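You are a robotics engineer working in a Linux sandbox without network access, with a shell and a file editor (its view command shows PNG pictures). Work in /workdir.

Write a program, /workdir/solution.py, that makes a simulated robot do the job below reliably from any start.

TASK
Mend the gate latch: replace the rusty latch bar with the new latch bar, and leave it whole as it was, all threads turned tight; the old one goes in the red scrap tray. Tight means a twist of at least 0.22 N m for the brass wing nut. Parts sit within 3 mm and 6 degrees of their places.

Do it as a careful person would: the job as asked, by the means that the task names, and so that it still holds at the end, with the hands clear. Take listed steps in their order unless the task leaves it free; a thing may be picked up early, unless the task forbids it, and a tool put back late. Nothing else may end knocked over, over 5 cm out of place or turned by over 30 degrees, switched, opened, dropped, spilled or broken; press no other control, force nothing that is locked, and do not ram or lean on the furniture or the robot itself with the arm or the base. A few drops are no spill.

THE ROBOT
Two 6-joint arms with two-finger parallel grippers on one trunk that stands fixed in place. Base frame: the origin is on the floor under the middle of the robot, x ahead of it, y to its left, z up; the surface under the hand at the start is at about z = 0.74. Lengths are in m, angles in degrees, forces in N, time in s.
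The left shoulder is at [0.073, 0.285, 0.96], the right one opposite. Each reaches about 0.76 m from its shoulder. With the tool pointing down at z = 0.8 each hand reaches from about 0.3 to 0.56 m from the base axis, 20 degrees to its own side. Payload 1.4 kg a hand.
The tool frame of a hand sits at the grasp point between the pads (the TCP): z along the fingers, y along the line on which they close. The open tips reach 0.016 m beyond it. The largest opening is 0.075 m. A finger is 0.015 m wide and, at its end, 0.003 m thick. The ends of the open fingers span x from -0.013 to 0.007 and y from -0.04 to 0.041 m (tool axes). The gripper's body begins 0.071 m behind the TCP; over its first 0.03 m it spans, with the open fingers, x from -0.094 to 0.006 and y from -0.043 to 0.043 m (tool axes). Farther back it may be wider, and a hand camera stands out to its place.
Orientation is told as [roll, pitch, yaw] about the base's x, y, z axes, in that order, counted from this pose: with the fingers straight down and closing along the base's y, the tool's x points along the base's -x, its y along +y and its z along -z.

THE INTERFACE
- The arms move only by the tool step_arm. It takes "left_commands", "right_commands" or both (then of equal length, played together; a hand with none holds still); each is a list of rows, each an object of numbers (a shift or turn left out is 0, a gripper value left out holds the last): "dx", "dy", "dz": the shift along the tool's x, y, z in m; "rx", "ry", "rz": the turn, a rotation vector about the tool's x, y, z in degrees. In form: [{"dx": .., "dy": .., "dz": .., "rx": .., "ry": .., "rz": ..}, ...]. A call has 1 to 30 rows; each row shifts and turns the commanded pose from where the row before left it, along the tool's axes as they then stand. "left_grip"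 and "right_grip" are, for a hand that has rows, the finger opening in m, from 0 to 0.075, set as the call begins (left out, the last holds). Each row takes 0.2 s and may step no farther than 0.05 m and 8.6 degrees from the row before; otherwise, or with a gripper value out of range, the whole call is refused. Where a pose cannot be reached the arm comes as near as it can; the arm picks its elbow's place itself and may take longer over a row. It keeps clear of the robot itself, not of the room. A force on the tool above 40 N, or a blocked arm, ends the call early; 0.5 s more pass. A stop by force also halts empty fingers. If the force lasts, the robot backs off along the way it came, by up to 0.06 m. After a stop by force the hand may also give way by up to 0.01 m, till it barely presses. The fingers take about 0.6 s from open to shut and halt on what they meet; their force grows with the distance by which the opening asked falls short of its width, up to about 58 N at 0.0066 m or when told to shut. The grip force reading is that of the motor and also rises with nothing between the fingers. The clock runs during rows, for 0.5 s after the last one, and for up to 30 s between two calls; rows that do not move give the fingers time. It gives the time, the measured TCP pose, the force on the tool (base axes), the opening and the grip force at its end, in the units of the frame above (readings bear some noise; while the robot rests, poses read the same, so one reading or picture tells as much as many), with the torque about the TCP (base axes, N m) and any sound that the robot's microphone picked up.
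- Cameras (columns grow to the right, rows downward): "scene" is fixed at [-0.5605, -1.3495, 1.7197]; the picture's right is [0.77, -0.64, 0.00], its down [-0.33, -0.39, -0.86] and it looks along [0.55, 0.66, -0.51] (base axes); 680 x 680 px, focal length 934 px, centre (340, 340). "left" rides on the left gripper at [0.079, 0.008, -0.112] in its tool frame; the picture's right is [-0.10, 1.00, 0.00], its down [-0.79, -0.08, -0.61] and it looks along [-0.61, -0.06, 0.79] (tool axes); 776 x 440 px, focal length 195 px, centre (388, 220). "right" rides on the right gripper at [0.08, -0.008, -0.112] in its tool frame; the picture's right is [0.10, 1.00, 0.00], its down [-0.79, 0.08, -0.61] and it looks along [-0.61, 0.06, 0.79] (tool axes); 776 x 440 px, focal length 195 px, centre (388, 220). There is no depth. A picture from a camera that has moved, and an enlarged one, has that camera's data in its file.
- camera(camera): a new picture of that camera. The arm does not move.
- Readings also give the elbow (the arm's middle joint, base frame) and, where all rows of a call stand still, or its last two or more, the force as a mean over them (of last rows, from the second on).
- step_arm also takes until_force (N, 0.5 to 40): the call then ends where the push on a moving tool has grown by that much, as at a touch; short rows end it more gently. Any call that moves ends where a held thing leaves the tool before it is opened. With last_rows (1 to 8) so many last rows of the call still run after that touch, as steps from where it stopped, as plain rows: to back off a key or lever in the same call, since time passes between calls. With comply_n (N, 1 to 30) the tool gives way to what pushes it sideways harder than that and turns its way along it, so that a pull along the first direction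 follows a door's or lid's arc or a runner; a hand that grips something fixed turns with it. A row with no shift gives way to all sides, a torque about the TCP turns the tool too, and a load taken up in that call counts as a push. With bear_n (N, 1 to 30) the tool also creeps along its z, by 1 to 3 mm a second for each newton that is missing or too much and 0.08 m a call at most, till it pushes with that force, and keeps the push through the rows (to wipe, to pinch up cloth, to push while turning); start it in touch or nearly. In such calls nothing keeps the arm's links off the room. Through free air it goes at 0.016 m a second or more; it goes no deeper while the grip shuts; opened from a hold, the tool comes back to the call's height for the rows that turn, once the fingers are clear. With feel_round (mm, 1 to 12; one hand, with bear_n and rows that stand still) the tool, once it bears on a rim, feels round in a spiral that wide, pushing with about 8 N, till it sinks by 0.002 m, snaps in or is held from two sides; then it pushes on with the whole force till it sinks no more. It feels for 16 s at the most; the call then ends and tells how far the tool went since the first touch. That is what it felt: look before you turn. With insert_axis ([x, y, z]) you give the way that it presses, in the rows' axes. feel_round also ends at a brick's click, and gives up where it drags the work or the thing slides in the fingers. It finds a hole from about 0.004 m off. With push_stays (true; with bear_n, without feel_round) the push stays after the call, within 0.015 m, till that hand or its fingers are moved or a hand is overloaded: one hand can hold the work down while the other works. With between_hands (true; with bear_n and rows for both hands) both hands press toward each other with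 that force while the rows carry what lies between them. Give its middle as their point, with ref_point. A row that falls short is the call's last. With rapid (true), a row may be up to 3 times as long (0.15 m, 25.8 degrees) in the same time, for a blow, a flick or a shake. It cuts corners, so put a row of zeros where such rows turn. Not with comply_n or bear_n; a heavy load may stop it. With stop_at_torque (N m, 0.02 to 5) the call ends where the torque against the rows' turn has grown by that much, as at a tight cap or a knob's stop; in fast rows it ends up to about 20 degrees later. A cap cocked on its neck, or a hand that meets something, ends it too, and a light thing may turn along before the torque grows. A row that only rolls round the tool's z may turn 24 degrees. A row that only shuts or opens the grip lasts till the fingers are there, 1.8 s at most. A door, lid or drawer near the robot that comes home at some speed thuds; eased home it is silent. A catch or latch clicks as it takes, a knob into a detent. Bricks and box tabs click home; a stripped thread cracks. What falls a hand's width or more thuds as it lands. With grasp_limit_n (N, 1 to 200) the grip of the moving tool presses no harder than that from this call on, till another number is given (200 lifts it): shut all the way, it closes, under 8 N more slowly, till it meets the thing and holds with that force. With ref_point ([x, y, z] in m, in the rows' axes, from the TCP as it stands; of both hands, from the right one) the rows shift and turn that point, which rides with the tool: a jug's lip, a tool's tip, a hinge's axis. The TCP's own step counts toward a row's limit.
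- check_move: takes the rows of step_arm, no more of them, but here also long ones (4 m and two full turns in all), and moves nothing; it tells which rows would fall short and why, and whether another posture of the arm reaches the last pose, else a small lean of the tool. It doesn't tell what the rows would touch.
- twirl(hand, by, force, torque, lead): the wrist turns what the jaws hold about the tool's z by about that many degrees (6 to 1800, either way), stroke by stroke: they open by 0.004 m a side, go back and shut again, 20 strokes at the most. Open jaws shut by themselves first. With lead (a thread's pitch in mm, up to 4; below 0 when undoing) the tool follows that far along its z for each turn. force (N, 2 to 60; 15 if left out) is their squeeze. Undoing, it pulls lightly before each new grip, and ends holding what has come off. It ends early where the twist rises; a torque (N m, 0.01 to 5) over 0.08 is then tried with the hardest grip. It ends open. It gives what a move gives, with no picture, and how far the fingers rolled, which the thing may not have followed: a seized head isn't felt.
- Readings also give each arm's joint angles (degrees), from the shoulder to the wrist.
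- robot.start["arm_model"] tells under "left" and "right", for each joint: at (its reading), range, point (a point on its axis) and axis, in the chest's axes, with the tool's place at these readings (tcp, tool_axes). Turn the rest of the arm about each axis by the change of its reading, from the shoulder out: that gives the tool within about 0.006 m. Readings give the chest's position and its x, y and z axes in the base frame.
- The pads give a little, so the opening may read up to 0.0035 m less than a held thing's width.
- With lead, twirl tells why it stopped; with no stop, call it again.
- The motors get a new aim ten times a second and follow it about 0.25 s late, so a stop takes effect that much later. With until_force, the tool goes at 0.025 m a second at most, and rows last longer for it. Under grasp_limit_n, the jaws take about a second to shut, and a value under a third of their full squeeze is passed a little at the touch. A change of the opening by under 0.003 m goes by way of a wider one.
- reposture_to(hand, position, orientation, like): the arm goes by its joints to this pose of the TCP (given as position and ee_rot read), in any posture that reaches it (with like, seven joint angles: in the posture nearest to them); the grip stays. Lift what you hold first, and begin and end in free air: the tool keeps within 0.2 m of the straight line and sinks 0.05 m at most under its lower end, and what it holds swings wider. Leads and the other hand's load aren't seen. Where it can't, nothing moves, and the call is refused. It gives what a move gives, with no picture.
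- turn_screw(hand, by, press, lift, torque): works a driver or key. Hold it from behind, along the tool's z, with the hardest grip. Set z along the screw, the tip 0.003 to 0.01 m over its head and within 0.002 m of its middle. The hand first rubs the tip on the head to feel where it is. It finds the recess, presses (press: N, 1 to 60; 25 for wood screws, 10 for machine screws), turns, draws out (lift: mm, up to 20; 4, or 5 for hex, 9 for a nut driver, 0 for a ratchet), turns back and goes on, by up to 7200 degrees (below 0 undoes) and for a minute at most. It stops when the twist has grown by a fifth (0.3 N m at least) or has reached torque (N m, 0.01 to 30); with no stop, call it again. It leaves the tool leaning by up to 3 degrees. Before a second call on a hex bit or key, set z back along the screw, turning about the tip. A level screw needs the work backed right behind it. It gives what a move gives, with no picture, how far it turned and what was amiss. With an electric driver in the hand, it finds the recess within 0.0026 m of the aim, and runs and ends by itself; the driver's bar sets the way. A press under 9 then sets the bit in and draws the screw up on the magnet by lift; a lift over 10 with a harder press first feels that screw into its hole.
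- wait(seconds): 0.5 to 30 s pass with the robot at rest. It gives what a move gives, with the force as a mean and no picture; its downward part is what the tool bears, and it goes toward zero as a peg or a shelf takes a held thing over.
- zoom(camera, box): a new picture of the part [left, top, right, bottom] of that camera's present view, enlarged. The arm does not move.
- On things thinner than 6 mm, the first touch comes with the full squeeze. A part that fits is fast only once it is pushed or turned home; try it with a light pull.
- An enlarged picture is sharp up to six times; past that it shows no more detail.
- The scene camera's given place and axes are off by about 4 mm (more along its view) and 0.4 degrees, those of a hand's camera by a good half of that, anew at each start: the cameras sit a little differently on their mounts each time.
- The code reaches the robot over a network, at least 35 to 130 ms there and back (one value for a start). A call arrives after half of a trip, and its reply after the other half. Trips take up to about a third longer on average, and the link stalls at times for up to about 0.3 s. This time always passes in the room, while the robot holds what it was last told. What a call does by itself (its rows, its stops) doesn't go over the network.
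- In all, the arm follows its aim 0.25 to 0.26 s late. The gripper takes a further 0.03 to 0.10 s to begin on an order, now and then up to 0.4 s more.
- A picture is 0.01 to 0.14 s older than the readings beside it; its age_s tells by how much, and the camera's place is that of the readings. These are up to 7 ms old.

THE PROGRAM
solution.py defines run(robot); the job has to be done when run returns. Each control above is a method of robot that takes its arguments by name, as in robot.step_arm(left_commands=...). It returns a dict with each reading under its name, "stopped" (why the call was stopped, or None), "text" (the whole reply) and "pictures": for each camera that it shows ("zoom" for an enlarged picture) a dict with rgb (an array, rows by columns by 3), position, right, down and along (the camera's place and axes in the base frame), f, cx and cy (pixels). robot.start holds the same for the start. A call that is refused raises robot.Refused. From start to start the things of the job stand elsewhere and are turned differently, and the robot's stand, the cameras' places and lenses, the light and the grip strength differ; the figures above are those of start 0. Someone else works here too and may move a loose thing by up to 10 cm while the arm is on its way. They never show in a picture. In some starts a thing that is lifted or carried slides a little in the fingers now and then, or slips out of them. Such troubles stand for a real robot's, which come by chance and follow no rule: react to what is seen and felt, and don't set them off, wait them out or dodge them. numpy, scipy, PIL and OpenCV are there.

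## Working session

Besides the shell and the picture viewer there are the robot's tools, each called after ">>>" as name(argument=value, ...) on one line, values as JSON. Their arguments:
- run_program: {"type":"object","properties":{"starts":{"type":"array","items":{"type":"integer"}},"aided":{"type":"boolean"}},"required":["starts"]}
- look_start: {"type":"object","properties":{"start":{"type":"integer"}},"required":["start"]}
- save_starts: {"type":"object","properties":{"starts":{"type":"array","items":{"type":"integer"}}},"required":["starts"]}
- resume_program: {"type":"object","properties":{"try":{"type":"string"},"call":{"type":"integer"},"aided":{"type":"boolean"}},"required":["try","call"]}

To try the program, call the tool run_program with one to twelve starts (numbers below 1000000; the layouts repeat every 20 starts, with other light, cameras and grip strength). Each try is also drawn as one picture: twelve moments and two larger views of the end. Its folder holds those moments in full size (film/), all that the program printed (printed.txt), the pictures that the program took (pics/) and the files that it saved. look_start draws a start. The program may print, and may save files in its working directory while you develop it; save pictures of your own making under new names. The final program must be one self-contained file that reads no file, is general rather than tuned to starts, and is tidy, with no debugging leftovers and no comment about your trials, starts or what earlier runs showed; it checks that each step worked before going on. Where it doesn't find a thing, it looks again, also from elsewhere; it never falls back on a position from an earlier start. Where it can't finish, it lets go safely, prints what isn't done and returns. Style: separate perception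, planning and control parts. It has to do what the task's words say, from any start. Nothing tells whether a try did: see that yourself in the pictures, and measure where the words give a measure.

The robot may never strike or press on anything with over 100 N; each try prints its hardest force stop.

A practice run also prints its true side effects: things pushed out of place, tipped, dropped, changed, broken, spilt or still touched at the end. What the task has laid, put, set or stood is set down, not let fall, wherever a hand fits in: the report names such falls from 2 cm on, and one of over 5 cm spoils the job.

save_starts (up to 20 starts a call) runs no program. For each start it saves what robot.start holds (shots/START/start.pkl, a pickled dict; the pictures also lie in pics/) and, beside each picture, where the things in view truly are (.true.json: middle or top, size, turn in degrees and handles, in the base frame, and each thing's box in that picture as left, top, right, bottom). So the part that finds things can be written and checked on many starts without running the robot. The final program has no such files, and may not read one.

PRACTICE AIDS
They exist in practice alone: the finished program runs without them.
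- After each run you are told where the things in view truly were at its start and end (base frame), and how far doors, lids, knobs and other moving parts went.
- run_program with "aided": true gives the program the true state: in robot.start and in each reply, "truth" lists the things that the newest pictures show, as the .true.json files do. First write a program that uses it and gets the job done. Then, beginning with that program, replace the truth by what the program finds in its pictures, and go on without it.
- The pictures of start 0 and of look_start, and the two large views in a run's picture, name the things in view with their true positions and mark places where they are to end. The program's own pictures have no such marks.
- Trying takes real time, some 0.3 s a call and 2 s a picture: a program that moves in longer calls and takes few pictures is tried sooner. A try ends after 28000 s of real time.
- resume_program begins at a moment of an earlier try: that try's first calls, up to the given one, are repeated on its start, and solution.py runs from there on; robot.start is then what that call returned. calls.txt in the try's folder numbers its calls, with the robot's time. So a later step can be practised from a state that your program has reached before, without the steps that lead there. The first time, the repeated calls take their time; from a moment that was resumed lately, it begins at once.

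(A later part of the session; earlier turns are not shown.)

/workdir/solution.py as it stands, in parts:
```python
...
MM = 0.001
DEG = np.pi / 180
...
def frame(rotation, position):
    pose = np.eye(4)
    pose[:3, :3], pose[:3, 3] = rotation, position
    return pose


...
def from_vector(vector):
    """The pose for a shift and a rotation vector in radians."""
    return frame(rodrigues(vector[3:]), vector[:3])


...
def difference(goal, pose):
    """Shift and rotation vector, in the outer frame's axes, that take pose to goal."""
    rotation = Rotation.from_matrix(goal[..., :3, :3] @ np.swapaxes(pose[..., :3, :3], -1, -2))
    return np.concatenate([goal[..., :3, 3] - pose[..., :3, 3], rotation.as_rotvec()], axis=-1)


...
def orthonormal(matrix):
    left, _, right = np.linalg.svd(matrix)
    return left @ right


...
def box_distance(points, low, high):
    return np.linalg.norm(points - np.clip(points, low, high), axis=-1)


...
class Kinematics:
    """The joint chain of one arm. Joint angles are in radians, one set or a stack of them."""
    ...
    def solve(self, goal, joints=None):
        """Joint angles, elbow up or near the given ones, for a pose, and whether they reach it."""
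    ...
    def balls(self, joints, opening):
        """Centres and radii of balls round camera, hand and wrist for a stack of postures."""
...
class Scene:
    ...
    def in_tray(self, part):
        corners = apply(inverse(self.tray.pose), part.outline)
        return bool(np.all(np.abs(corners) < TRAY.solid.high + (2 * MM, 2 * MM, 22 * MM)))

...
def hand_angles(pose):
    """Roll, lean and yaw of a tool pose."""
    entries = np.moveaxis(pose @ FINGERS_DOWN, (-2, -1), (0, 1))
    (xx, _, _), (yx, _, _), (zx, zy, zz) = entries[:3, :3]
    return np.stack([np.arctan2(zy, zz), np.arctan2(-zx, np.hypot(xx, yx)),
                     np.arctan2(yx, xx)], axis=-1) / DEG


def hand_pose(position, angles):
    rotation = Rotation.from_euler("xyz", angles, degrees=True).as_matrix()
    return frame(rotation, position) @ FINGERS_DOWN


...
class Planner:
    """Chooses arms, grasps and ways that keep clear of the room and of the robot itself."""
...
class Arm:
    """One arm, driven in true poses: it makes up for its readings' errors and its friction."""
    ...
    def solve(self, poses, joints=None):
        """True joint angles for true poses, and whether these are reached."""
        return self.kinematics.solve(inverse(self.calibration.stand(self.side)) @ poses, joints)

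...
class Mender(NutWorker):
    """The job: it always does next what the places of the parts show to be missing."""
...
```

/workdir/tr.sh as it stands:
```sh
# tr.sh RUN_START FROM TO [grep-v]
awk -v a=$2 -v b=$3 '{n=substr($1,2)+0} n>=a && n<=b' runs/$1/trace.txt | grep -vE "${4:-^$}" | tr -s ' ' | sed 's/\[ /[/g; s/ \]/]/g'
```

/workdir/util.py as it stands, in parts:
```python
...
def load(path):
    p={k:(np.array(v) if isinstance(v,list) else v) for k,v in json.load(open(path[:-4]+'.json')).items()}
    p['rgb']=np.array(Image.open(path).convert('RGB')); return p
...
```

View /workdir/pics/m.png

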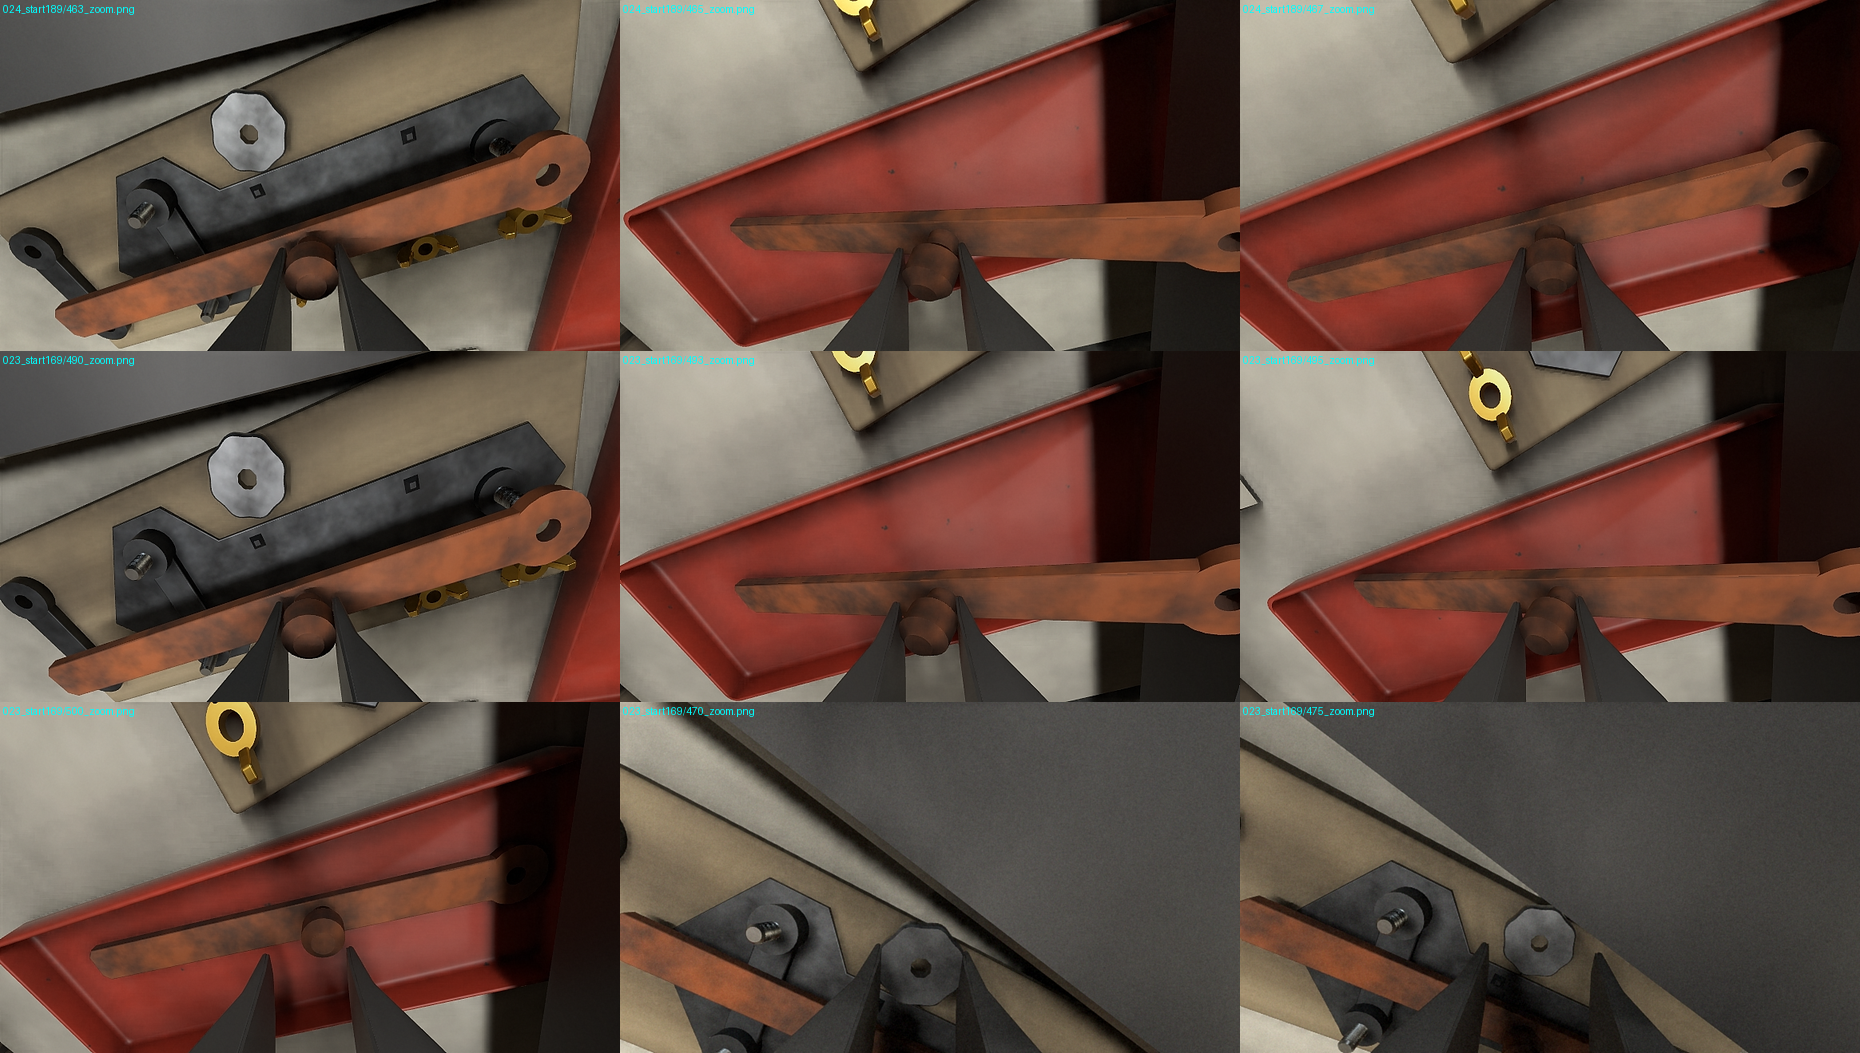

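```bash
cd /workdir && sed -n '71,200p' dev.py; cat go.sh mk.sh; cat > exp7.py <<'E'
_steps0 = Mender.steps
def _steps(self):
    for st in _steps0(self):
        if st[0].__name__ == 'fit' or getattr(st[1], 'name', '') == 'new bar' and self.surveyed and self.scene.tray.pose is not None and self.scene.in_tray(self.scene.rusty_bar): return
        yield st
Mender.steps = _steps
E
sh mk.sh dev.py exp7.py; tail -8 solution.py
```

```text
hook(Planner, 'turning', lambda r, *a, **k: say('  turning', *((r.arm.side, r.lean, r.period, f'{r.low:.0f} {r.high:.0f} c{r.cost:.1f}') if r else [None])))
hook(Planner, 'transfer', lambda r, s, part, *a, **k: say('  transfer', *((r.arm.side, hand_angles(part.pose @ r.grasp.pose), hand_angles(r.target @ r.grasp.pose), f'c{r.cost:.1f}') if r else [None])))
hook(Trouble, '__init__', before=lambda s, *a: say('TROUBLE', *a))
def go(m):
    m.mend()
def run(robot):
    spy = Spy(robot); t0 = _time.process_time()
    if not _local: _pk.dump(robot.start, open('start.pkl', 'wb'))
    try:
        go(Mender(spy))
    except Exception:
        print(_tb.format_exc()[-700:])
    if not _local:
        _pk.dump(spy.log, open('log.pkl', 'wb')); _pk.dump(spy.snaps, open('snaps.pkl', 'wb'))
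    print(' '.join(spy.notes)[-300:]); print(f'calls {spy.n} pics {spy.pics} clock {spy.clock} cpu {_time.process_time() - t0:.0f}')
# build with extras and smoke-test that very build
cd /workdir; sh mk.sh "$@" && python3 mock.py 0 && python3 t24.py 30 010_start25 && python3 t36.py 010_start30
cd /workdir; python3 - src/*.py "$@" <<'P'
import sys
open('solution.py','w').write("\n\n".join(open(f).read() for f in sys.argv[1:]))
P
python3 -c "import solution"


_steps0 = Mender.steps
def _steps(self):
    for st in _steps0(self):
        if st[0].__name__ == 'fit' or getattr(st[1], 'name', '') == 'new bar' and self.surveyed and self.scene.tray.pose is not None and self.scene.in_tray(self.scene.rusty_bar): return
        yield st
Mender.steps = _steps
```

>>> run_program(starts=[169,189], aided=true)

```text
start 169: the program ran to its end; ended at 718 s after 482 calls; force stops 0; side effects: none; picture: runs/025_start169/film.png
truly, at the start (base frame, m): latch board middle [0.245, -0.131, 0.772], turned -82.0 degrees; new latch bar middle [0.269, -0.455, 0.758], turned 147.0 degrees; iron rosette middle [0.227, -0.007, 0.789], turned -82.0 degrees; guide strap middle [0.253, -0.185, 0.79], turned 8.0 degrees; brass wing nut middle [0.227, -0.007, 0.803], turned -82.0 degrees; brass wing nut middle [0.219, -0.19, 0.805], turned -82.0 degrees; brass wing nut middle [0.286, -0.18, 0.805], turned -82.0 degrees; rusty latch bar middle [0.243, -0.121, 0.795], turned -82.0 degrees; red scrap tray top [0.29, 0.115, 0.744], turned -90.0 degrees; red scrap tray middle [0.29, 0.115, 0.755], turned -90.0 degrees; gate latch leaflet middle [0.472, -0.197, 0.888], turned -91.0 degrees; beeswax candle middle [0.185, 0.364, 0.783], turned -90.0 degrees; beeswax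 candle middle [0.185, 0.412, 0.783], turned -90.0 degrees; beeswax candle middle [0.185, 0.46, 0.783], turned -90.0 degrees
truly, at the end (base frame, m): latch board middle [0.244, -0.131, 0.772], turned -81.0 degrees; new latch bar middle [0.269, -0.455, 0.758], turned 147.0 degrees; guide strap middle [0.265, -0.276, 0.772], turned 9.0 degrees; brass wing nut middle [0.283, -0.046, 0.778], turned -78.0 degrees; brass wing nut middle [0.289, -0.114, 0.778], turned -51.0 degrees; brass wing nut middle [0.271, 0.015, 0.778], turned -82.0 degrees; rusty latch bar middle [0.28, 0.121, 0.762], turned 2.0 degrees; red scrap tray top [0.29, 0.115, 0.744], turned -90.0 degrees; beeswax candle middle [0.185, 0.364, 0.783], turned -90.0 degrees; beeswax candle middle [0.185, 0.412, 0.783], turned -90.0 degrees; beeswax candle middle [0.185, 0.46, 0.783], turned -90.0 degrees; beeswax candle middle [0.185, 0.508, 0.783], turned -90.0 degrees; beeswax candle middle [0.185, 0.556, 0.783], turned -90.0 degrees; red scrap tray middle [0.29, 0.115, 0.755], turned -90.0 degrees; gate latch leaflet middle [0.472, -0.197, 0.888], turned -91.0 degrees
Setback: the left arm fell short: out of reach.
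Setback: the rosette is not where it was.
Setback: there is no room to put the rosette down.
Not done: the new bar is not in its place; the rosette is not in its place; the strap is not in its place; the pivot wing nut is not in its place; the near wing nut is not in its place; the far wing nut is not in its place; the pivot wing nut is not tight; the near wing nut is not tight; the far wing nut is not tight.
[38] !!left hand out of reach, approached as far as the a
calls 482 pics 106 clock 717.7 cpu 81

start 189: the program ran to its end; ended at 719 s after 489 calls; force stops 0; side effects: none; picture: runs/025_start189/film.png
truly, at the start (base frame, m): latch board middle [0.245, -0.131, 0.772], turned -82.0 degrees; new latch bar middle [0.269, -0.455, 0.758], turned 147.0 degrees; iron rosette middle [0.227, -0.007, 0.789], turned -82.0 degrees; guide strap middle [0.253, -0.185, 0.79], turned 8.0 degrees; brass wing nut middle [0.227, -0.007, 0.803], turned -82.0 degrees; brass wing nut middle [0.219, -0.19, 0.805], turned -82.0 degrees; brass wing nut middle [0.286, -0.18, 0.805], turned -82.0 degrees; rusty latch bar middle [0.243, -0.121, 0.795], turned -82.0 degrees; red scrap tray top [0.29, 0.115, 0.744], turned -90.0 degrees; red scrap tray middle [0.29, 0.115, 0.755], turned -90.0 degrees; gate latch leaflet middle [0.472, -0.197, 0.888], turned -91.0 degrees; beeswax candle middle [0.185, 0.364, 0.783], turned -90.0 degrees; beeswax candle middle [0.185, 0.412, 0.783], turned -90.0 degrees
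truly, at the end (base frame, m): latch board middle [0.245, -0.131, 0.772], turned -82.0 degrees; new latch bar middle [0.269, -0.455, 0.758], turned 147.0 degrees; guide strap middle [0.263, -0.276, 0.772], turned 8.0 degrees; brass wing nut middle [0.281, -0.048, 0.778], turned 9.0 degrees; brass wing nut middle [0.29, -0.113, 0.778], turned -51.0 degrees; brass wing nut middle [0.272, 0.016, 0.778], turned -83.0 degrees; rusty latch bar middle [0.295, 0.121, 0.762], turned 0.0 degrees; red scrap tray top [0.29, 0.115, 0.744], turned -90.0 degrees; beeswax candle middle [0.185, 0.364, 0.783], turned -90.0 degrees; beeswax candle middle [0.185, 0.412, 0.783], turned -90.0 degrees; beeswax candle middle [0.185, 0.46, 0.783], turned -90.0 degrees; beeswax candle middle [0.185, 0.508, 0.783], turned -90.0 degrees; red scrap tray middle [0.29, 0.115, 0.755], turned -90.0 degrees; beeswax candle middle [0.185, 0.556, 0.783], turned -90.0 degrees; brass candle cup middle [-0.09, 0.365, 0.757], turned -90.0 degrees; gate latch leaflet middle [0.472, -0.197, 0.888], turned -91.0 degrees
Setback: the left arm fell short: out of reach.
Setback: the left arm fell short: out of reach.
Not done: the new bar is not in its place; the rosette is not in its place; the strap is not in its place; the pivot wing nut is not in its place; the near wing nut is not in its place; the far wing nut is not in its place; the pivot wing nut is not tight; the near wing nut is not tight; the far wing nut is not tight.
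[39] !!left hand out of reach, approached as far as the a [55] !!left hand out of reach, approached as far as the a
calls 489 pics 112 clock 719.4 cpu 73
```

```bash
cd /workdir && cp solution_023.py solution.py; for s in 169 189; do echo "#### $s"; grep -nE "tray|TROUBLE|turning" runs/025_start$s/trace.txt | tr -s ' ' | sed 's/\[ /[/g; s/^[0-9]*://' | cut -c1-170; done; echo; sh tr.sh 025_start169 30 39 align | cut -c1-150
```

```text
#### 169
[16 31s] seek scrap tray 0.9 [(0.9, 176), (0.9, 176), (0.9, 176)] [295.9 116.3 740. 0. -179.7] err[5.9 1.3 -0.5] yaw0.3 tilt0
[26 54s] turning right 8 90 33 129 c2.7
[26 54s] turning left -8 180 -59 129 c2.2
[38 82s] TROUBLE the left arm fell short: out of reach
[43 89s] turning right 8 90 34 130 c3.2
[43 89s] turning left -8 180 -58 130 c2.1
[134 228s] turning right 8 90 33 129 c3.2
[134 228s] turning right 8 90 33 129 c3.2
[285 427s] turning right 8 90 33 129 c2.7
[285 427s] turning right 0 180 -7 181 c0.0
[369 565s] turning right 8 90 33 129 c2.7
[387 586s] turning right 8 90 33 129 c2.7
[391 594s] TROUBLE the rosette is not where it was
[396 601s] turning right 8 90 33 129 c2.7
[410 618s] TROUBLE there is no room to put the rosette down
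[410 618s] TROUBLE there is no room to put the rosette down
[434 641s] turning right 8 90 33 129 c2.7
[452 664s] turning right 8 90 33 129 c2.7
[454 667s] seek scrap tray 0.98 [(0.98, 106), (0.98, 106), (0.98, 106)] [290.8 116.8 740. 0. -179.7] err[0.8 1.8 -0.5] yaw0.3 tilt0
[470 694s] seek scrap tray 0.92 [(0.92, 188), (0.92, 188), (0.92, 181)] [287.1 114.3 740. 0. -179.8] err[-2.9 -0.7 -0.5] yaw0.2 tilt0
[481 712s] seek scrap tray 0.97 [(0.97, 123), (0.97, 121), (0.97, 121)] [287.1 115.6 740. 0. -179.9] err[-2.9 0.6 -0.5] yaw0.1 tilt0
#### 189
[16 29s] seek scrap tray 0.89 [(0.89, 177), (0.89, 176), (0.89, 176)] [291.6 115.5 740. 0. -179.9] err[1.6 0.5 -0.5] yaw0.1 tilt0
[26 52s] turning right 8 90 34 130 c2.7
[26 52s] turning left -8 180 -58 130 c1.9
[39 81s] TROUBLE the left arm fell short: out of reach
[44 87s] turning right 8 90 34 130 c3.2
[44 87s] turning left -8 180 -58 130 c1.9
[55 108s] TROUBLE the left arm fell short: out of reach
[60 115s] turning right 8 90 34 130 c3.2
[60 115s] turning left 0 90 34 130 c2.5
[192 284s] turning right 8 90 34 130 c3.2
[192 284s] turning right 8 90 34 130 c3.2
[341 481s] turning right 8 90 34 130 c2.7
[341 481s] turning right 0 180 -6 182 c0.0
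[426 624s] turning right 8 90 34 130 c2.7
[443 644s] turning right 8 90 34 130 c2.7
[462 669s] turning right 8 90 34 130 c2.7
[464 673s] seek scrap tray 0.99 [(0.99, 163), (0.99, 163), (0.99, 163)] [289.5 116.7 740. 0. -179.6] err[-0.5 1.7 -0.5] yaw0.4 tilt0
[477 698s] seek scrap tray 0.94 [(0.94, 177), (0.94, 177), (0.91, 181)] [287.2 120.6 740. 0. -179.9] err[-2.8 5.6 -0.5] yaw0.1 tilt0
[488 715s] seek scrap tray 0.97 [(0.97, 122), (0.97, 122), (0.97, 122)] [287.1 116. 740. 0. -179.7] err[-2.9 1. -0.5] yaw0.3 tilt0

[30 72s] measure pivot wing nut True [(0.97, 114)] [-0.4 -0.5 0.4 0.3 -0.1] err[-2. -1.4 0.8] yaw0.3 tilt0
[31 74s] arm l 5 at [220.2 -8.6 813. 0.1 -7.5 8.3] off [-1.8 0.3 0.2 0. 0.2 0.1] o45.8 F [0.4 0.5 0.4] T0.01
[32 74s] measure pivot wing nut True [(0.96, 111)] [-0.3 -0.7 0.3 0.4 -0.2] err[-2. -1.7 0.7] yaw0.2 tilt0
[33 75s] arm l 1 at [220.7 -9.7 813. -0.1 -7.7 8.2] off [-1.2 -0.5 0.3 0. -0.1 -0.] o45.8 F [0.8 -2. -0.1] T0.01
[34 76s] arm l 1 at [221.3 -8.8 811.9 0. -7.7 8.2] off [-0.6 0.4 -0.8 0.1 0. -0.] o45.8 F [-1.3 0.3 0.1] T-0.01
[35 76s] arm l 1 at [221.7 -9.3 812. -0.2 -7.7 8.3] off [-0.1 -0.1 -0.7 -0.1 -0. 0.1] o34.7 F [-1.1 0.6 2.] T-0.01
[36 78s] arm l 3 at [222.1 -11.4 812.9 0.4 -7.6 47.5] off [-1.4 -0.1 -0. -0. 0.5 -0.3] o34.7 F [1.5 -0.8 1.5] T-0.07
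[37 79s] arm l 1 at [221.6 -10. 812.8 0.4 -7.7 47.5] off [-1.9 1.3 -0.1 0. 0.4 -0.3] o45.8 F [0.8 -2.2 -0.2] T-0.02
[38 82s] !! ["left hand out of reach, approached as far as the arm can: row 12 (row 12: the arm would meet the robot's body; short by 0.003 m and 4.0 
[38 82s] TROUBLE the left arm fell short: out of reach
[38 82s] -- recover
[38 82s] -- let_go left
[39 83s] arm l 1 at [227.6 -6.1 813.7 0.1 -7.6 -127.8] off [-0.1 0.1 0. -0. -0. 0.] o45.8 F [0.3 -1.5 -0.4] T0.04
```

```bash
cd /workdir && sh tr.sh 025_start169 389 481 'align|turning| arm . 1 ' | sed 's/ F \[.*//; s/off \[\([^ ]* [^ ]* [^ ]*\)[^]]*\]/off \1/' | cut -c1-140; sh tr.sh 025_start169 410 432 | grep ' arm ' | sed 's/ off.*F/ F/' | awk 'NR%3==0'
```

```text
[389 590s] measure rosette True [(0.72, 132)] [1.1 2.8 -6.4 4.4 0.3] err[1.7 -1.4 -6.5] yaw0.9 tilt0
[389 590s] transfer right [-4.5 15.5 75.1] [0. 16. 31.1] c2.6
[390 594s] arm r 10 at [225.7 -8.4 824.6 -4.2 16. 75.3] off -1.3 -2. -4.9 o47.3
[391 594s] measure rosette False [(0.7, 130)] [1.1 2.8 -6.4 4.4 0.3] err[1.8 -1.4 -6.5] yaw0.8 tilt0
[391 594s] TROUBLE the rosette is not where it was
[391 594s] -- recover
[391 594s] -- let_go right
[394 598s] arm r 4 at [224.1 -8.6 852.2 -4.1 16.4 75.6] off -0.8 -0.3 -2.5 o59.2
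[394 598s] == find rosette
[395 601s] arm r 9 at [252.8 -8.3 900.3 -0.2 0. -0.1] off -0. 0.1 0.3 o74.9
[396 601s] seek rosette 0.86 [(0.86, 133), (0.85, 134), (0.85, 134)] [0.2 -0.1 0. 1.9 -1.3] err[-0.9 -0.9 -0.] yaw-0.7 tilt0
[396 601s] == lay_aside rosette
[396 601s] -- grab rosette 
[396 601s] transfer right [-2. 16.2 -15.7] [0. 16. 31.1] c1.8
[398 606s] arm r 4 at [226.1 -8.6 836.6 -1.9 16. -15.8] off -1. -0.7 0.7 o46.9
[399 606s] measure rosette True [(0.74, 136)] [1.4 2.7 -6.7 4.4 0.] err[1.7 -1.5 -6.7] yaw0.6 tilt0
[399 606s] transfer right [2.2 12.2 -58.4] [0. 16. 31.1] c3.3
[400 609s] arm r 6 at [226.9 -10.3 827.2 2. 11.9 -58.4] off -0.8 -0.8 -2.1 o46.9
[401 609s] measure rosette True [(0.73, 130)] [2.4 2.2 -5.8 5.6 0.4] err[1.2 -2.6 -5.8] yaw0.9 tilt0
[402 611s] arm r 5 at [227.7 -9.4 800.2 2.3 11. -58.] off 0.8 1. 2. o46.9
[403 611s] measure rosette True [(0.74, 138)] [2.3 1.7 -3.3 6.1 0.4] err[0.6 -2.7 -3.4] yaw0.9 tilt0
[407 616s] -- lift right
[408 617s] arm r 4 at [226.2 -10.8 814.3 2.9 10.7 -57.9] off 0. -0.3 -0.4 o34.7
[409 618s] arm r 4 at [226. -10.9 831.7 2.9 10.7 -57.9] off -0.1 -0.3 -0.7 o34.7
[410 618s] measure rosette True [(0.91, 140)] [-0.8 -0.4 36.4 1.6 -0.2] err[-0.5 -0.2 0.4] yaw0.3 tilt0
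[410 618s] -- put right 
[410 618s] -- bring right 
[410 618s] transfer None
[410 618s] TROUBLE there is no room to put the rosette down
[410 618s] -- recover
[410 618s] -- put right 
[410 618s] -- bring right 
[410 618s] transfer None
[410 618s] TROUBLE there is no room to put the rosette down
[410 618s] -- press_down right 
[411 620s] arm r 2 at [226.4 -10.7 830.1 3. 10.7 -57.9] off 0.3 -0.2 0.7 o34.7
[429 635s] -- let_go right
[432 638s] arm r 4 at [226. -10.4 828. 2.8 10.6 -57.8] off 0.4 0.4 0.3 o46.5
[432 638s] == find rosette
[433 641s] arm r 7 at [249.8 -6.5 900. 0.1 -0.2 -0.] off 0.8 0.6 0. o74.9
[434 641s] seek rosette 0.84 [(0.85, 97), (0.84, 133), (0.84, 133)] [0. -0.8 0. 2. -1.1] err[-0.7 -0.9 -0.] yaw-0.5 tilt0
[434 641s] == lay_aside rosette
[434 641s] -- grab rosette 
[434 641s] transfer right [-2.1 15.8 -15.6] [0. 16. 31.1] c1.8
[436 646s] arm r 4 at [224.8 -6.1 838.4 -2.3 15.7 -15.6] off -1.4 1.8 2.5 o46.9
[437 646s] measure rosette True [(0.83, 146)] [-0.6 -0.3 0.2 1.1 -0.8] err[-0.5 -0.3 0.2] yaw-0.3 tilt0
[438 648s] arm r 5 at [226.4 -7.1 805. -1.2 15.6 -15.4] off 0.1 0.4 0.8 o46.9
[439 648s] measure rosette True [(0.76, 139)] [0.3 0.2 -1.2 1.3 -1.2] err[0.3 -1.2 -1.2] yaw-0.7 tilt0
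[442 651s] -- lift right
[443 653s] arm r 4 at [227.4 -8.6 814.8 -1. 16.9 -15.6] off 0. -0.2 -0.3 o34.3
[444 654s] arm r 4 at [227.6 -8.2 830.7 -1. 16.9 -15.6] off 0.3 0.2 -0.5 o34.3
[445 654s] measure rosette True [(0.85, 132)] [-0.1 0.3 28.7 1.7 -2.1] err[0. -0.6 -0.3] yaw0.5 tilt1
[445 654s] -- put right 
[445 654s] -- bring right 
[445 654s] transfer right [-1. 16.6 -15.6] [-0.2 18.2 31.7] c1.2
[446 658s] arm r 13 at [197.6 -126.1 797.6 -0.2 18.2 31.9] off -0.3 0.7 1.1 o34.3
[447 658s] measure rosette True [(0.8, 117)] [112.7 -43.9 -11.3 9.8 45.] err[1.9 0.8 -6.4] yaw0.6 tilt1
[447 658s] -- press_down right 
[448 660s] arm r 3 at [198.7 -126.1 790.9 -2.8 27.4 31.] off 0.4 -0.2 3.1 o34.3
[448 660s] -- let_go right
[451 664s] arm r 4 at [198.6 -125.8 822.3 -2.5 27.3 31.4] off -0.1 0.4 -0.6 o46.2
[452 664s] measure rosette True [(0.95, 155)] [115.2 -47.2 -16.9 2.8 45.3] err[-0.3 -0.6 0.1] yaw0.9 tilt0
[452 664s] == scrap rusty bar
[453 667s] arm r 9 at [293.9 66.2 900.8 0.3 0.2 0.1] off -0.3 -0.7 0.8 o74.9
[454 667s] seek scrap tray 0.98 [(0.98, 106), (0.98, 106), (0.98, 106)] [290.8 116.8 740. 0. -179.7] err[0.8 1.8 -0.5] yaw0.3 tilt0
[454 667s] -- grab rusty bar 
[454 667s] transfer left [0. -0. -6.4] [0. -0. 75.3] c3.3
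[455 674s] arm r 19 at [239.4 -521.5 948.4 -0.3 0.2 -45.2] off -0.6 -1.5 -1.6 o74.9
[457 679s] arm l 15 at [242.4 -108.7 841.2 -0.8 0. -4.8] off 4. -2.3 3.2 o36.4
[458 679s] measure rusty bar True [(0.97, 199)] [0.5 0.5 -0. 0.1 -0.] err[-0.3 -0.7 0.2] yaw0.6 tilt0
[459 681s] arm l 5 at [240.4 -105.6 804.7 0.1 0.5 -4.8] off 1.4 1.1 -1. o36.4
[460 681s] measure rusty bar True [(0.97, 195)] [0.5 0.5 0. 0.1 -0.] err[-0.3 -0.7 0.3] yaw0.6 tilt0
[464 685s] -- lift left
[465 686s] arm l 4 at [239.9 -107.1 825. 0.2 0.1 -5.9] off 0.9 -0.4 -0.2 o21.3
[466 688s] arm l 4 at [240.9 -107.4 843.3 0.2 0.1 -5.8] off 2. -0.7 -1.2 o21.3
[467 688s] measure rusty bar True [(0.95, 204)] [0.5 -0.2 33.3 0.4 0.2] err[-0.4 -0.8 -0.9] yaw-0.1 tilt0
[467 688s] -- bring left 
[467 688s] transfer left [0.3 0.1 -5.8] [-0. -0. 75.6] c2.8
[468 694s] arm l 28 at [274.1 121.2 820. 0.7 -0.5 76.7] off -10.9 2.9 -0.6 o21.3
[469 694s] measure rusty bar True [(0.99, 197)] [-131.8 -31.4 12.7 0.8 82.9] err[-0.7 -1. -2.1] yaw0.5 tilt1
[470 694s] seek scrap tray 0.92 [(0.92, 188), (0.92, 188), (0.92, 181)] [287.1 114.3 740. 0. -179.8] err[-2.9 -0.7 -0.5] yaw0.2 tilt0
[470 694s] -- bring left 
[470 694s] transfer left [0.6 -0.5 76.9] [-0.1 -0.1 75.6] c10.1
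[471 700s] -- put left 
[471 700s] -- bring left 
[471 700s] transfer left [0.5 -0.5 76.5] [-0.1 -0.1 75.6] c10.1
[472 701s] arm l 2 at [273. 118.1 787.6 0.7 -0.5 76.5] off -8.4 2.5 -0.1 o21.3
[473 701s] measure rusty bar True [(0.99, 204)] [-129.1 -33.6 -19.9 0.9 82.5] err[-0.4 -0.7 -1.8] yaw0.1 tilt1
[473 701s] -- press_down left 
[474 703s] arm l 5 at [273.3 118. 774.2 0.2 -0.3 76.5] off -8.1 2.5 1.5 o21.3
[475 704s] -- let_go left
[478 707s] arm l 4 at [267. 118.2 809.6 -0.5 -0.5 77.4] off -6.3 0.2 3.5 o33.3
[479 707s] measure rusty bar False [(0.41, 205)] [-128.8 -33. -34.1 0.4 82.5] err[8. -3.8 -1.2] yaw-0.8 tilt0
[479 707s] seek rusty bar 0.97 [(0.97, 218), (0.97, 218), (0.71, 200)] [-132.5 -41.4 -34.5 0.4 83.4] err[-0.9 0.4 -1.5] yaw0.1 tilt0
[480 712s] arm l 9 at [284.1 116.3 899.1 0. 0.4 1.2] off -3.1 1.9 -0.9 o74.9
[481 712s] seek scrap tray 0.97 [(0.97, 123), (0.97, 121), (0.97, 121)] [287.1 115.6 740. 0. -179.9] err[-2.9 0.6 -0.5] yaw0.1 tilt0
[413 622s] arm r 1 at [225.9 -11. 825.4 2.9 10.7 -57.9] F [2. 0.7 1.1] T0.03
[416 624s] arm r 1 at [226.8 -9.8 819.8 3.1 10.7 -57.9] F [-0.3 -0.5 -0.3] T0.02
[419 627s] arm r 1 at [225.9 -10.7 813.8 3. 10.7 -57.9] F [-1. -1.3 0.4] T0.01
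[422 629s] arm r 1 at [226.3 -10.3 807.6 3. 10.7 -57.9] F [0.5 -0.9 0.5] T-0.01
[425 632s] arm r 1 at [226. -10.7 802.7 3.1 10.6 -57.8] F [0.7 -0.3 0.] T0.03
[428 634s] arm r 1 at [225.9 -10.5 796.8 3. 10.6 -57.8] F [0.9 -0.2 0.3] T0.03
[431 637s] arm r 1 at [224.6 -11.9 795.5 2.7 10.5 -57.8] F [0.5 -0.1 -1.5] T-0.03
```

```bash
cd /workdir && grep '!!' runs/025_start169/trace.txt | cut -c1-420;  grep '!!' runs/025_start189/trace.txt | cut -c1-420; sh tr.sh 025_start169 38 52 | grep ' arm ' | sed 's/ o[0-9].*//'; cat > t71.py <<'E'
import pickle,sys
from solution import *
np.set_printoptions(suppress=True,precision=1,linewidth=150)
run=sys.argv[1]; side=sys.argv[2]
st=pickle.load(open(f'runs/{run}/start.pkl','rb')); log=pickle.load(open(f'runs/{run}/log.pkl','rb'))
P=lambda o:hand_pose(o[side+'_position'],o[side+'_ee_rot'])
c=P(st); U=np.array([1e3]*3+[1/DEG]*3)
for n,(name,kw,o) in enumerate(log,1):
    if side+'_commands' not in kw: continue
    for r in kw[side+'_commands']: c=c@from_vector(np.array([r[k] for k in Arm.ROW])*[1,1,1,DEG,DEG,DEG])
    if any(a<=n<=b for a,b in zip(map(int,sys.argv[3::2]),map(int,sys.argv[4::2]))): print(n,len(kw[side+'_commands']),difference(P(o),c)*U,np.array(o[side+'_joint angles'])[[0,1,3,4,5,6]],'!!'*('out of reach' in o['text']))
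E
python3 t71.py 025_start169 left 36 47 457 457 468 468 480 480
```

```text
[38 82s] !! ["left hand out of reach, approached as far as the arm can: row 12 (row 12: the arm would meet the robot's body; short by 0.003 m and 4.0 degrees)"]
[39 81s] !! ["left hand out of reach, approached as far as the arm can: row 12 (row 12: the arm would meet the robot's body; short by 0.004 m and 5.0 degrees)"]
[55 108s] !! ["left hand out of reach, approached as far as the arm can: row 13 (row 13: the arm would meet the robot's body; short by 0.003 m and 3.0 degrees)"]
[38 82s] !! ["left hand out of reach, approached as far as the arm can: row 12 (row 12: the arm would meet the robot's body; short by 0.003 m and 4.0 degrees)"]
[38 82s] TROUBLE the left arm fell short: out of reach
[39 83s] arm l 1 at [227.6 -6.1 813.7 0.1 -7.6 -127.8] off [-0.1 0.1 0. -0. -0. 0.]
[40 84s] arm l 1 at [226.7 -5.9 813.1 -0.1 -7.8 -127.9] off [-1. 0.2 -0.6 -0. 0.3 -0.1]
[41 85s] arm l 4 at [226.4 -6.2 846.7 0.3 -8.1 -128.] off [-1.3 -0.1 1. -0.5 0.1 -0.2]
[42 89s] arm l 13 at [252.2 -8.5 900. 0.3 -0. -0.] off [1.6 0.4 -0. 0.3 -0. -0.]
[44 93s] arm l 1 at [252.5 -8. 899.6 0.4 -0.1 0.1] off [1.9 0.9 -0.4 0.4 -0.1 0.1]
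[45 96s] arm l 14 at [228.6 -5.9 846.5 0.7 -7.2 -132.2] off [1. 0.3 2. 0. 0. 0.3]
[47 98s] arm l 5 at [227.8 -5.2 817.1 0.4 -7.6 -131.7] off [0.2 0.6 4.5 0.2 0.3 0.]
[49 99s] arm l 1 at [227.4 -2.9 814. -0.2 -7.3 -131.8] off [-0.7 2.4 1. 0.7 0.2 0.]
[50 100s] arm l 1 at [228.3 -5.8 814.1 0.4 -7.6 -131.7] off [0.3 -0.5 1.1 0.1 -0.1 0.2]
[51 102s] arm l 1 at [228. -5.7 814. 0.4 -7.7 -131.8] off [-0. -0.4 1. 0.1 0. 0.1]
[52 105s] arm l 12 at [222.7 -10.2 815.2 0.5 -7.6 47.7] off [-0.7 0.4 1.6 0.1 0.7 -0.2]
36 3 [-0.1 -0.4 -2.5  0.2  0.4 -0.4] [ 58.4  25.6 111.1  45.   95.7 107.3] 
37 1 [-1.1  0.8 -2.5  0.2  0.4 -0.5] [ 58.4  25.5 111.4  44.9  95.7 107.3] 
38 12 [ 2.6 -2.3  4.4 -0.4 -0.8  4.5] [ 64.2  26.4 109.6  39.7  81.6 -62.4] !!
39 1 [ 2.5 -2.2  4.4 -0.4 -0.8  4.5] [ 64.2  26.4 109.6  39.7  81.6 -62.4] 
40 1 [ 1.6 -2.   3.8 -0.5 -0.5  4.4] [ 64.2  26.4 109.7  39.7  81.4 -62.5] 
41 4 [-0.5  3.4 -2.8  0.6  0.1  4.4] [ 63.9  22.4 106.9  46.   81.2 -62.6] 
42 13 [ 1.9  2.3 -1.   0.4 -0.3  3.8] [51.9 27.  88.6 63.9 88.7 53.1] 
44 1 [ 1.5  3.  -0.9  0.5 -0.2  3.9] [51.9 27.  88.6 64.1 88.6 53.1] 
45 14 [ 1.9  1.7  1.5  0.4 -0.1  4.8] [ 64.3  22.5 106.9  46.5  82.  -66.7] 
47 5 [ 1.8 -1.5 11.4 -0.6 -0.4  3.9] [ 64.2  25.4 110.1  40.3  81.3 -66.1] 
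457 15 [14.9  0.8 14.9 -1.1 -0.4  7.3] [60.9 48.4 66.6 63.5 87.7 57. ] 
468 28 [-16.8  12.8   4.4   1.3   0.2   7.2] [ 30.7  10.1 132.1  38.1  88.9 108.6] 
480 9 [-13.3   9.2   8.2  -0.4  -0.3   7.6] [ 33.7  13.8 107.2  58.9  88.2  35.8] 
```

```bash
cd /workdir && python3 t71.py 025_start169 left 48 135 | awk '{gsub(/[][]/," "); if (p=="" || ($8-p)>1.2 || ($8-p)<-1.2) print; p=$8}' | tr -s ' ' | head; cat > t72.py <<'E'
import pickle,sys,glob,os
from solution import *
np.set_printoptions(suppress=True,precision=1,linewidth=170)
ev=[];ok=[]
for f in sorted(glob.glob('runs/*/log.pkl')):
    d=os.path.dirname(f)
    if not os.path.exists(d+'/start.pkl'): continue
    try: st=pickle.load(open(d+'/start.pkl','rb')); log=pickle.load(open(f,'rb')); chest=frame(orthonormal(np.transpose(st["chest axes"])), st["chest position"]); K={s:Kinematics(st['arm_model'][s],chest) for s in('left','right')}
    except Exception: continue
    for n,e in enumerate(log,1):
        if len(e)!=3: break
        name,kw,o=e
        for side in K:
            if side+'_commands' in kw:
                T=hand_pose(o[side+'_position'],o[side+'_ee_rot'])
                if T[0,3]>.3: continue
                q,_=K[side].solve(T,np.array(o[side+'_joint angles'])[[0,1,3,4,5,6]]*DEG)
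                c,r=K[side].balls(q[None],o[side+'_opening']); u=(box_distance(c,*Planner.GUARDED_SHELF)-r-Planner.GUARD)[0]*1e3
                (ev if "robot's body" in o['text'] else ok).append((d[5:],n,side,T,o[side+'_opening'],u,len(kw[side+'_commands']),o['text'].split('can: ')[-1][:14]))
pickle.dump((ev,ok),open('/tmp/guard.pkl','wb'))
for d,n,side,T,o,u,k,t in ev[-14:]: print(d,n,side[0],np.r_[T[:3,3]*1e3,hand_angles(T)].round().astype(int),round(o*1e3),u.argmin(),u.min().round(1),k,t)
U=np.array([e[5] for e in ok]); print(len(ev),len(ok),U.min(0))
E
python3 t72.py
```

```text
49 1 0.5 0.4 8.7 0. -0.3 4.3 64.2 25.9 110. 40.5 81.3 -66.4 
54 13 4.6 -4.7 10.7 -0.9 -0.8 5.7 64.1 26.2 108.8 41.3 81. -65.6 
61 13 3.5 -3.2 11.5 -0.7 -0.7 6.5 64.2 25.9 109.2 41.2 80.9 -64.9 
87 13 4.6 -3.9 12.7 -1.1 -0.9 7.6 64.2 25.5 109.4 40.8 80.8 -64.3 
012_start52 24 r [196 -20 847   2  21  30] 46 9 8.6 10 row 9 (row 9: 
012_start52 382 r [196  -9 820   2  14  52] 47 12 1.9 5 row 4 (row 4: 
012_start52 383 r [196  -9 820   2  14  52] 47 12 1.9 1 row 1 (row 1: 
012_start52 386 r [203 -14 841   6  12  48] 47 9 11.5 7 row 6 (row 6: 
012_start52 392 r [203 -11 845   7  14  49] 47 9 11.3 7 row 6 (row 6: 
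012_start52 398 r [204 -11 844   7  14  49] 47 9 11.6 7 row 6 (row 6: 
012_start52 404 r [204 -13 843   8  15  50] 47 9 12.2 7 row 6 (row 6: 
012_start52 410 r [204 -12 845   6  15  48] 47 9 11.7 7 row 6 (row 6: 
012_start52 416 r [204 -12 845   7  14  49] 47 9 12.3 7 row 6 (row 6: 
017_start99 374 l [ 293    6  832    1   34 -157] 37 8 1.4 17 row 17 (row 17
025_start169 38 l [ 225   -7  817    0   -9 -127] 46 24 11.4 12 row 12 (row 12
025_start189 39 l [ 224   -6  816   -1  -10 -126] 46 24 10.9 12 row 12 (row 12
025_start189 55 l [ 224   -9  821    0  -10 -128] 46 24 16.9 13 row 13 (row 13
13 12711 [-2.7 16.7  7.6 27.8 48.9  8.8 11.  14.6  1.   1.3  1.7  2.2  2.6  4.3  3.6  5.6  4.1 -1.5  0.6  2.7  3.1  1.9  0.6  2.7 -0.3]
```

```bash
cd /workdir && cat > t73.py <<'E'
import pickle,sys,glob,os
from solution import *
np.set_printoptions(suppress=True,precision=2,linewidth=170)
for f in sorted(glob.glob('runs/01[67]*/log.pkl'))[-13:]+sorted(glob.glob('runs/025*/log.pkl')):
    d=os.path.dirname(f)
    st=pickle.load(open(d+'/start.pkl','rb')); log=pickle.load(open(f,'rb')); chest=frame(orthonormal(np.transpose(st["chest axes"])), st["chest position"])
    for side in('left','right'):
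        K=Kinematics(st['arm_model'][side],chest); P=lambda o:hand_pose(o[side+'_position'],o[side+'_ee_rot']); c=P(st); g=.075; R=[]; bad=0
        for name,kw,o in log:
            if side+'_commands' not in kw: continue
            for r in kw[side+'_commands']: c=c@from_vector(np.array([r[k] for k in Arm.ROW])*[1,1,1,DEG,DEG,DEG])
            g=kw.get(side+'_grip',g)
            if o['stopped'] or 'out of reach' in o['text']: bad=1; break
            if g>0 and len(kw[side+'_commands'])>3:
                q,_=K.solve(P(o),np.array(o[side+'_joint angles'])[[0,1,3,4,5,6]]*DEG); R.append((K.solve(c,q)[0]-q)/DEG)
        if len(R)>40: R=np.array(R); print(d[9:],side[0],len(R),'med',np.median(R,0),'J6',np.percentile(R[:,5],[0,5,95,100]),'J1',np.percentile(R[:,0],[0,100]))
E
python3 t73.py | head -16
```

```text
start99 r 56 med [-0.06 -0.61  0.21 -0.01 -0.02  0.16] J6 [-0.63 -0.4   0.47  0.53] J1 [-0.35  0.27]
start1 r 57 med [-0.05 -0.69  0.32 -0.21  0.06  0.33] J6 [-0.64 -0.26  0.64  0.73] J1 [-0.28  0.48]
start104 r 120 med [ 0.   -0.63  0.29 -0.25  0.01  0.02] J6 [-0.65 -0.42  0.48  0.63] J1 [-0.52  0.47]
start105 r 147 med [ 0.06 -0.41  0.26 -0.16  0.01 -0.  ] J6 [-0.86 -0.42  0.46  1.18] J1 [-0.56  0.88]
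start111 r 52 med [-0.01 -0.79  0.3  -0.25  0.05  0.23] J6 [-0.49 -0.28  0.53  0.57] J1 [-0.26  0.23]
start113 r 121 med [ 0.06 -0.53  0.21  0.09 -0.02  0.02] J6 [-0.59 -0.42  0.48  0.73] J1 [-0.33  0.4 ]
start116 r 146 med [ 0.03 -0.29  0.23 -0.3  -0.05 -0.02] J6 [-0.72 -0.53  0.47  0.86] J1 [-0.49  0.5 ]
start35 r 124 med [ 0.07 -0.5   0.23 -0.25  0.01  0.  ] J6 [-0.69 -0.46  0.47  0.75] J1 [-0.45  0.48]
start57 r 121 med [ 0.04 -0.71  0.2  -0.1  -0.03 -0.04] J6 [-0.61 -0.49  0.49  0.6 ] J1 [-0.54  0.46]
start83 l 62 med [ 0.18 -0.54  0.26 -0.03 -0.12 -0.15] J6 [-0.82 -0.48  0.49  0.66] J1 [-0.6   0.39]
start87 r 122 med [ 0.09 -0.72  0.31 -0.22  0.04 -0.01] J6 [-0.65 -0.45  0.48  0.64] J1 [-0.36  0.47]
start90 r 80 med [-0.05 -0.52  0.2  -0.04 -0.11  0.22] J6 [-0.51 -0.28  0.6   0.85] J1 [-0.52  0.58]
start99 r 53 med [-0.08 -0.62  0.22 -0.12  0.02  0.15] J6 [-0.47 -0.36  0.47  0.54] J1 [-0.29  0.23]
start169 r 66 med [-0.12 -0.34  0.24 -0.15 -0.12  0.17] J6 [-0.75 -0.4   0.55  0.77] J1 [-0.66  0.58]
start189 r 57 med [-0.12 -0.38  0.26 -0.06 -0.18  0.21] J6 [-0.59 -0.37  0.52  0.67] J1 [-0.38  0.23]
```

```bash
cd /workdir && cat > t74.py <<'E'
import pickle
from solution import *
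np.set_printoptions(suppress=True,precision=1,linewidth=170)
ev,ok=pickle.load(open('/tmp/guard.pkl','rb'))
T=np.array([e[3] for e in ok]); O=np.array([e[4] for e in ok]); E=np.array([e[3] for e in ev[-3:]]); EO=np.array([e[4] for e in ev[-3:]])
print(ev[-3][5])
def u(T,O,p,f):
    P=np.array(p)*MM+np.outer(O,(0,f/2,0)); W=np.einsum('nab,nb->na',T[:,:3,:3],P)+T[:,:3,3]
    return (box_distance(W,*Planner.GUARDED_SHELF)-Planner.GUARD)*1e3
for p,f in [((-94,-65,-54),0),((-94,65,-54),0),((-100,-25,-64),-1),((-100,-25,-55),-1),((-94,-25,-54),-1),((-94,25,-54),1),((-94,-48,-66),0)]:
    a=u(T,O,p,f); i=a.argmin(); print(p,f,u(E,EO,p,f),'ok min',np.sort(a)[[0,5,20,60]],ok[i][0],ok[i][2],np.r_[T[i,:3,3]*1e3,hand_angles(T[i])].round(),round(O[i]*1e3))
E
python3 t74.py; cat t16.py | head -30
```

```text
[117.1  45.4  93.7 115.3 151.5 103.6  62.3  40.4  21.9  83.   87.9  92.8  97.7 102.7 108.8 112.1  56.6  41.6  39.4  37.3  35.2  33.2  33.8  39.3  11.4]
(-94, -65, -54) 0 [0.5 0.2 6. ] ok min [-6.9 -6.1 -4.6 -3.1] 017_start116 right [ 234. -197.  827.    2.   11.  -96.] 46
(-94, 65, -54) 0 [67.1 68.  66.4] ok min [-13.2 -11.1  -9.4  -7.4] 010_start35 right [ 222. -195.  814.    0.   -1.  100.] 46
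(-100, -25, -64) -1 [11.4 10.9 16.9] ok min [-0.3 10.4 12.6 15. ] 017_start99 left [ 293.    7.  831.    1.   34. -157.] 49
(-100, -25, -55) -1 [2.5 2.  8. ] ok min [0.9 3.2 5.2 8.9] 025_start189 left [ 224.   -5.  814.   -1.  -10. -126.] 58
(-94, -25, -54) -1 [0.6 0.2 6. ] ok min [-1.1  1.2  3.4  7.2] 025_start189 left [ 224.   -5.  814.   -1.  -10. -126.] 58
(-94, 25, -54) 1 [54.3 55.2 54. ] ok min [-5.9 -3.2  0.2  4.9] 012_start49 right [230. -12. 814.   1.  -6. 129.] 46
(-94, -48, -66) 0 [12.5 12.1 17.9] ok min [ 3.8 12.2 13.5 15.4] 017_start99 left [ 293.    7.  831.    1.   34. -157.] 49
import pickle,time,sys
from solution import *
from util import truth
np.set_printoptions(suppress=True, linewidth=200, precision=0)
def setup(s):
    st=pickle.load(open(f'shots/{s%20}/start.pkl','rb')); T=truth(s)
    class R: start=st
    m=Mender(R); sc=m.scene
    P=lambda n,dx=0,dy=0:planar(*T[n]['centre'][:2],TABLE,T[n]['yaw']+dy)@shift(dx)
    sc.board.pose=P('latch board'); sc.leaflet.pose=P('gate latch leaflet'); sc.tray.pose=P('red scrap tray',0,90)
    for p in sc.parts: p.pose=sc.seat(p)
    sc.new_bar.pose=P('new latch bar',-.115); return m
def plan(m):
    sc=m.scene; pl=m.planner
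    def tr(p,tg,arms=None,gr=None):
        t=pl.transfer(p,tg,arms,gr)
        if not t: raise Trouble(p.name)
        pl.active=t.arm; g=t.grasp.pose; a,b=hand_angles(p.pose@g),hand_angles(t.target@g)
        if p.kind is NUT: print(f'>{(inverse(sc.board.pose)@t.target)[:2,3]*1e3}c{t.cost:.1f}',end=' ')
        else:
            w,r=pl.route(t.arm,p.pose@g,t.target@g,t.grasp.width,p,inverse(g))
            print(f'|{p.name[:3]} {t.arm.side[0]}{a[1]:.0f} y{a[2]:.0f}>{b[2]:.0f} c{t.cost:.1f}'+(f' r{r:.1f}' if r<.8 else '')+('*' if len(w)>2 else ''),end='')
        p.pose=t.target
    try:
        for n in sc.nuts:
            t=pl.turning(n); pl.active=t.arm; print(f'|{t.arm.side[0]}{t.lean} /{t.period} c{t.cost:.1f}',end=''); n.pose=raised(n.pose,.02); t.arm.held=n
            tr(n,pl.free_spots(n),[t.arm],[nut_grasp(t.high,t.lean)]); t.arm.held=None
        for p in(sc.strap,sc.rosette): tr(p,pl.free_spots(p))
        tr(sc.rusty_bar,pl.tray_spots(sc.rusty_bar)); tr(sc.new_bar,[(sc.seat(sc.new_bar),0)])
    except Trouble as e: print('FAIL',e,end='')
```

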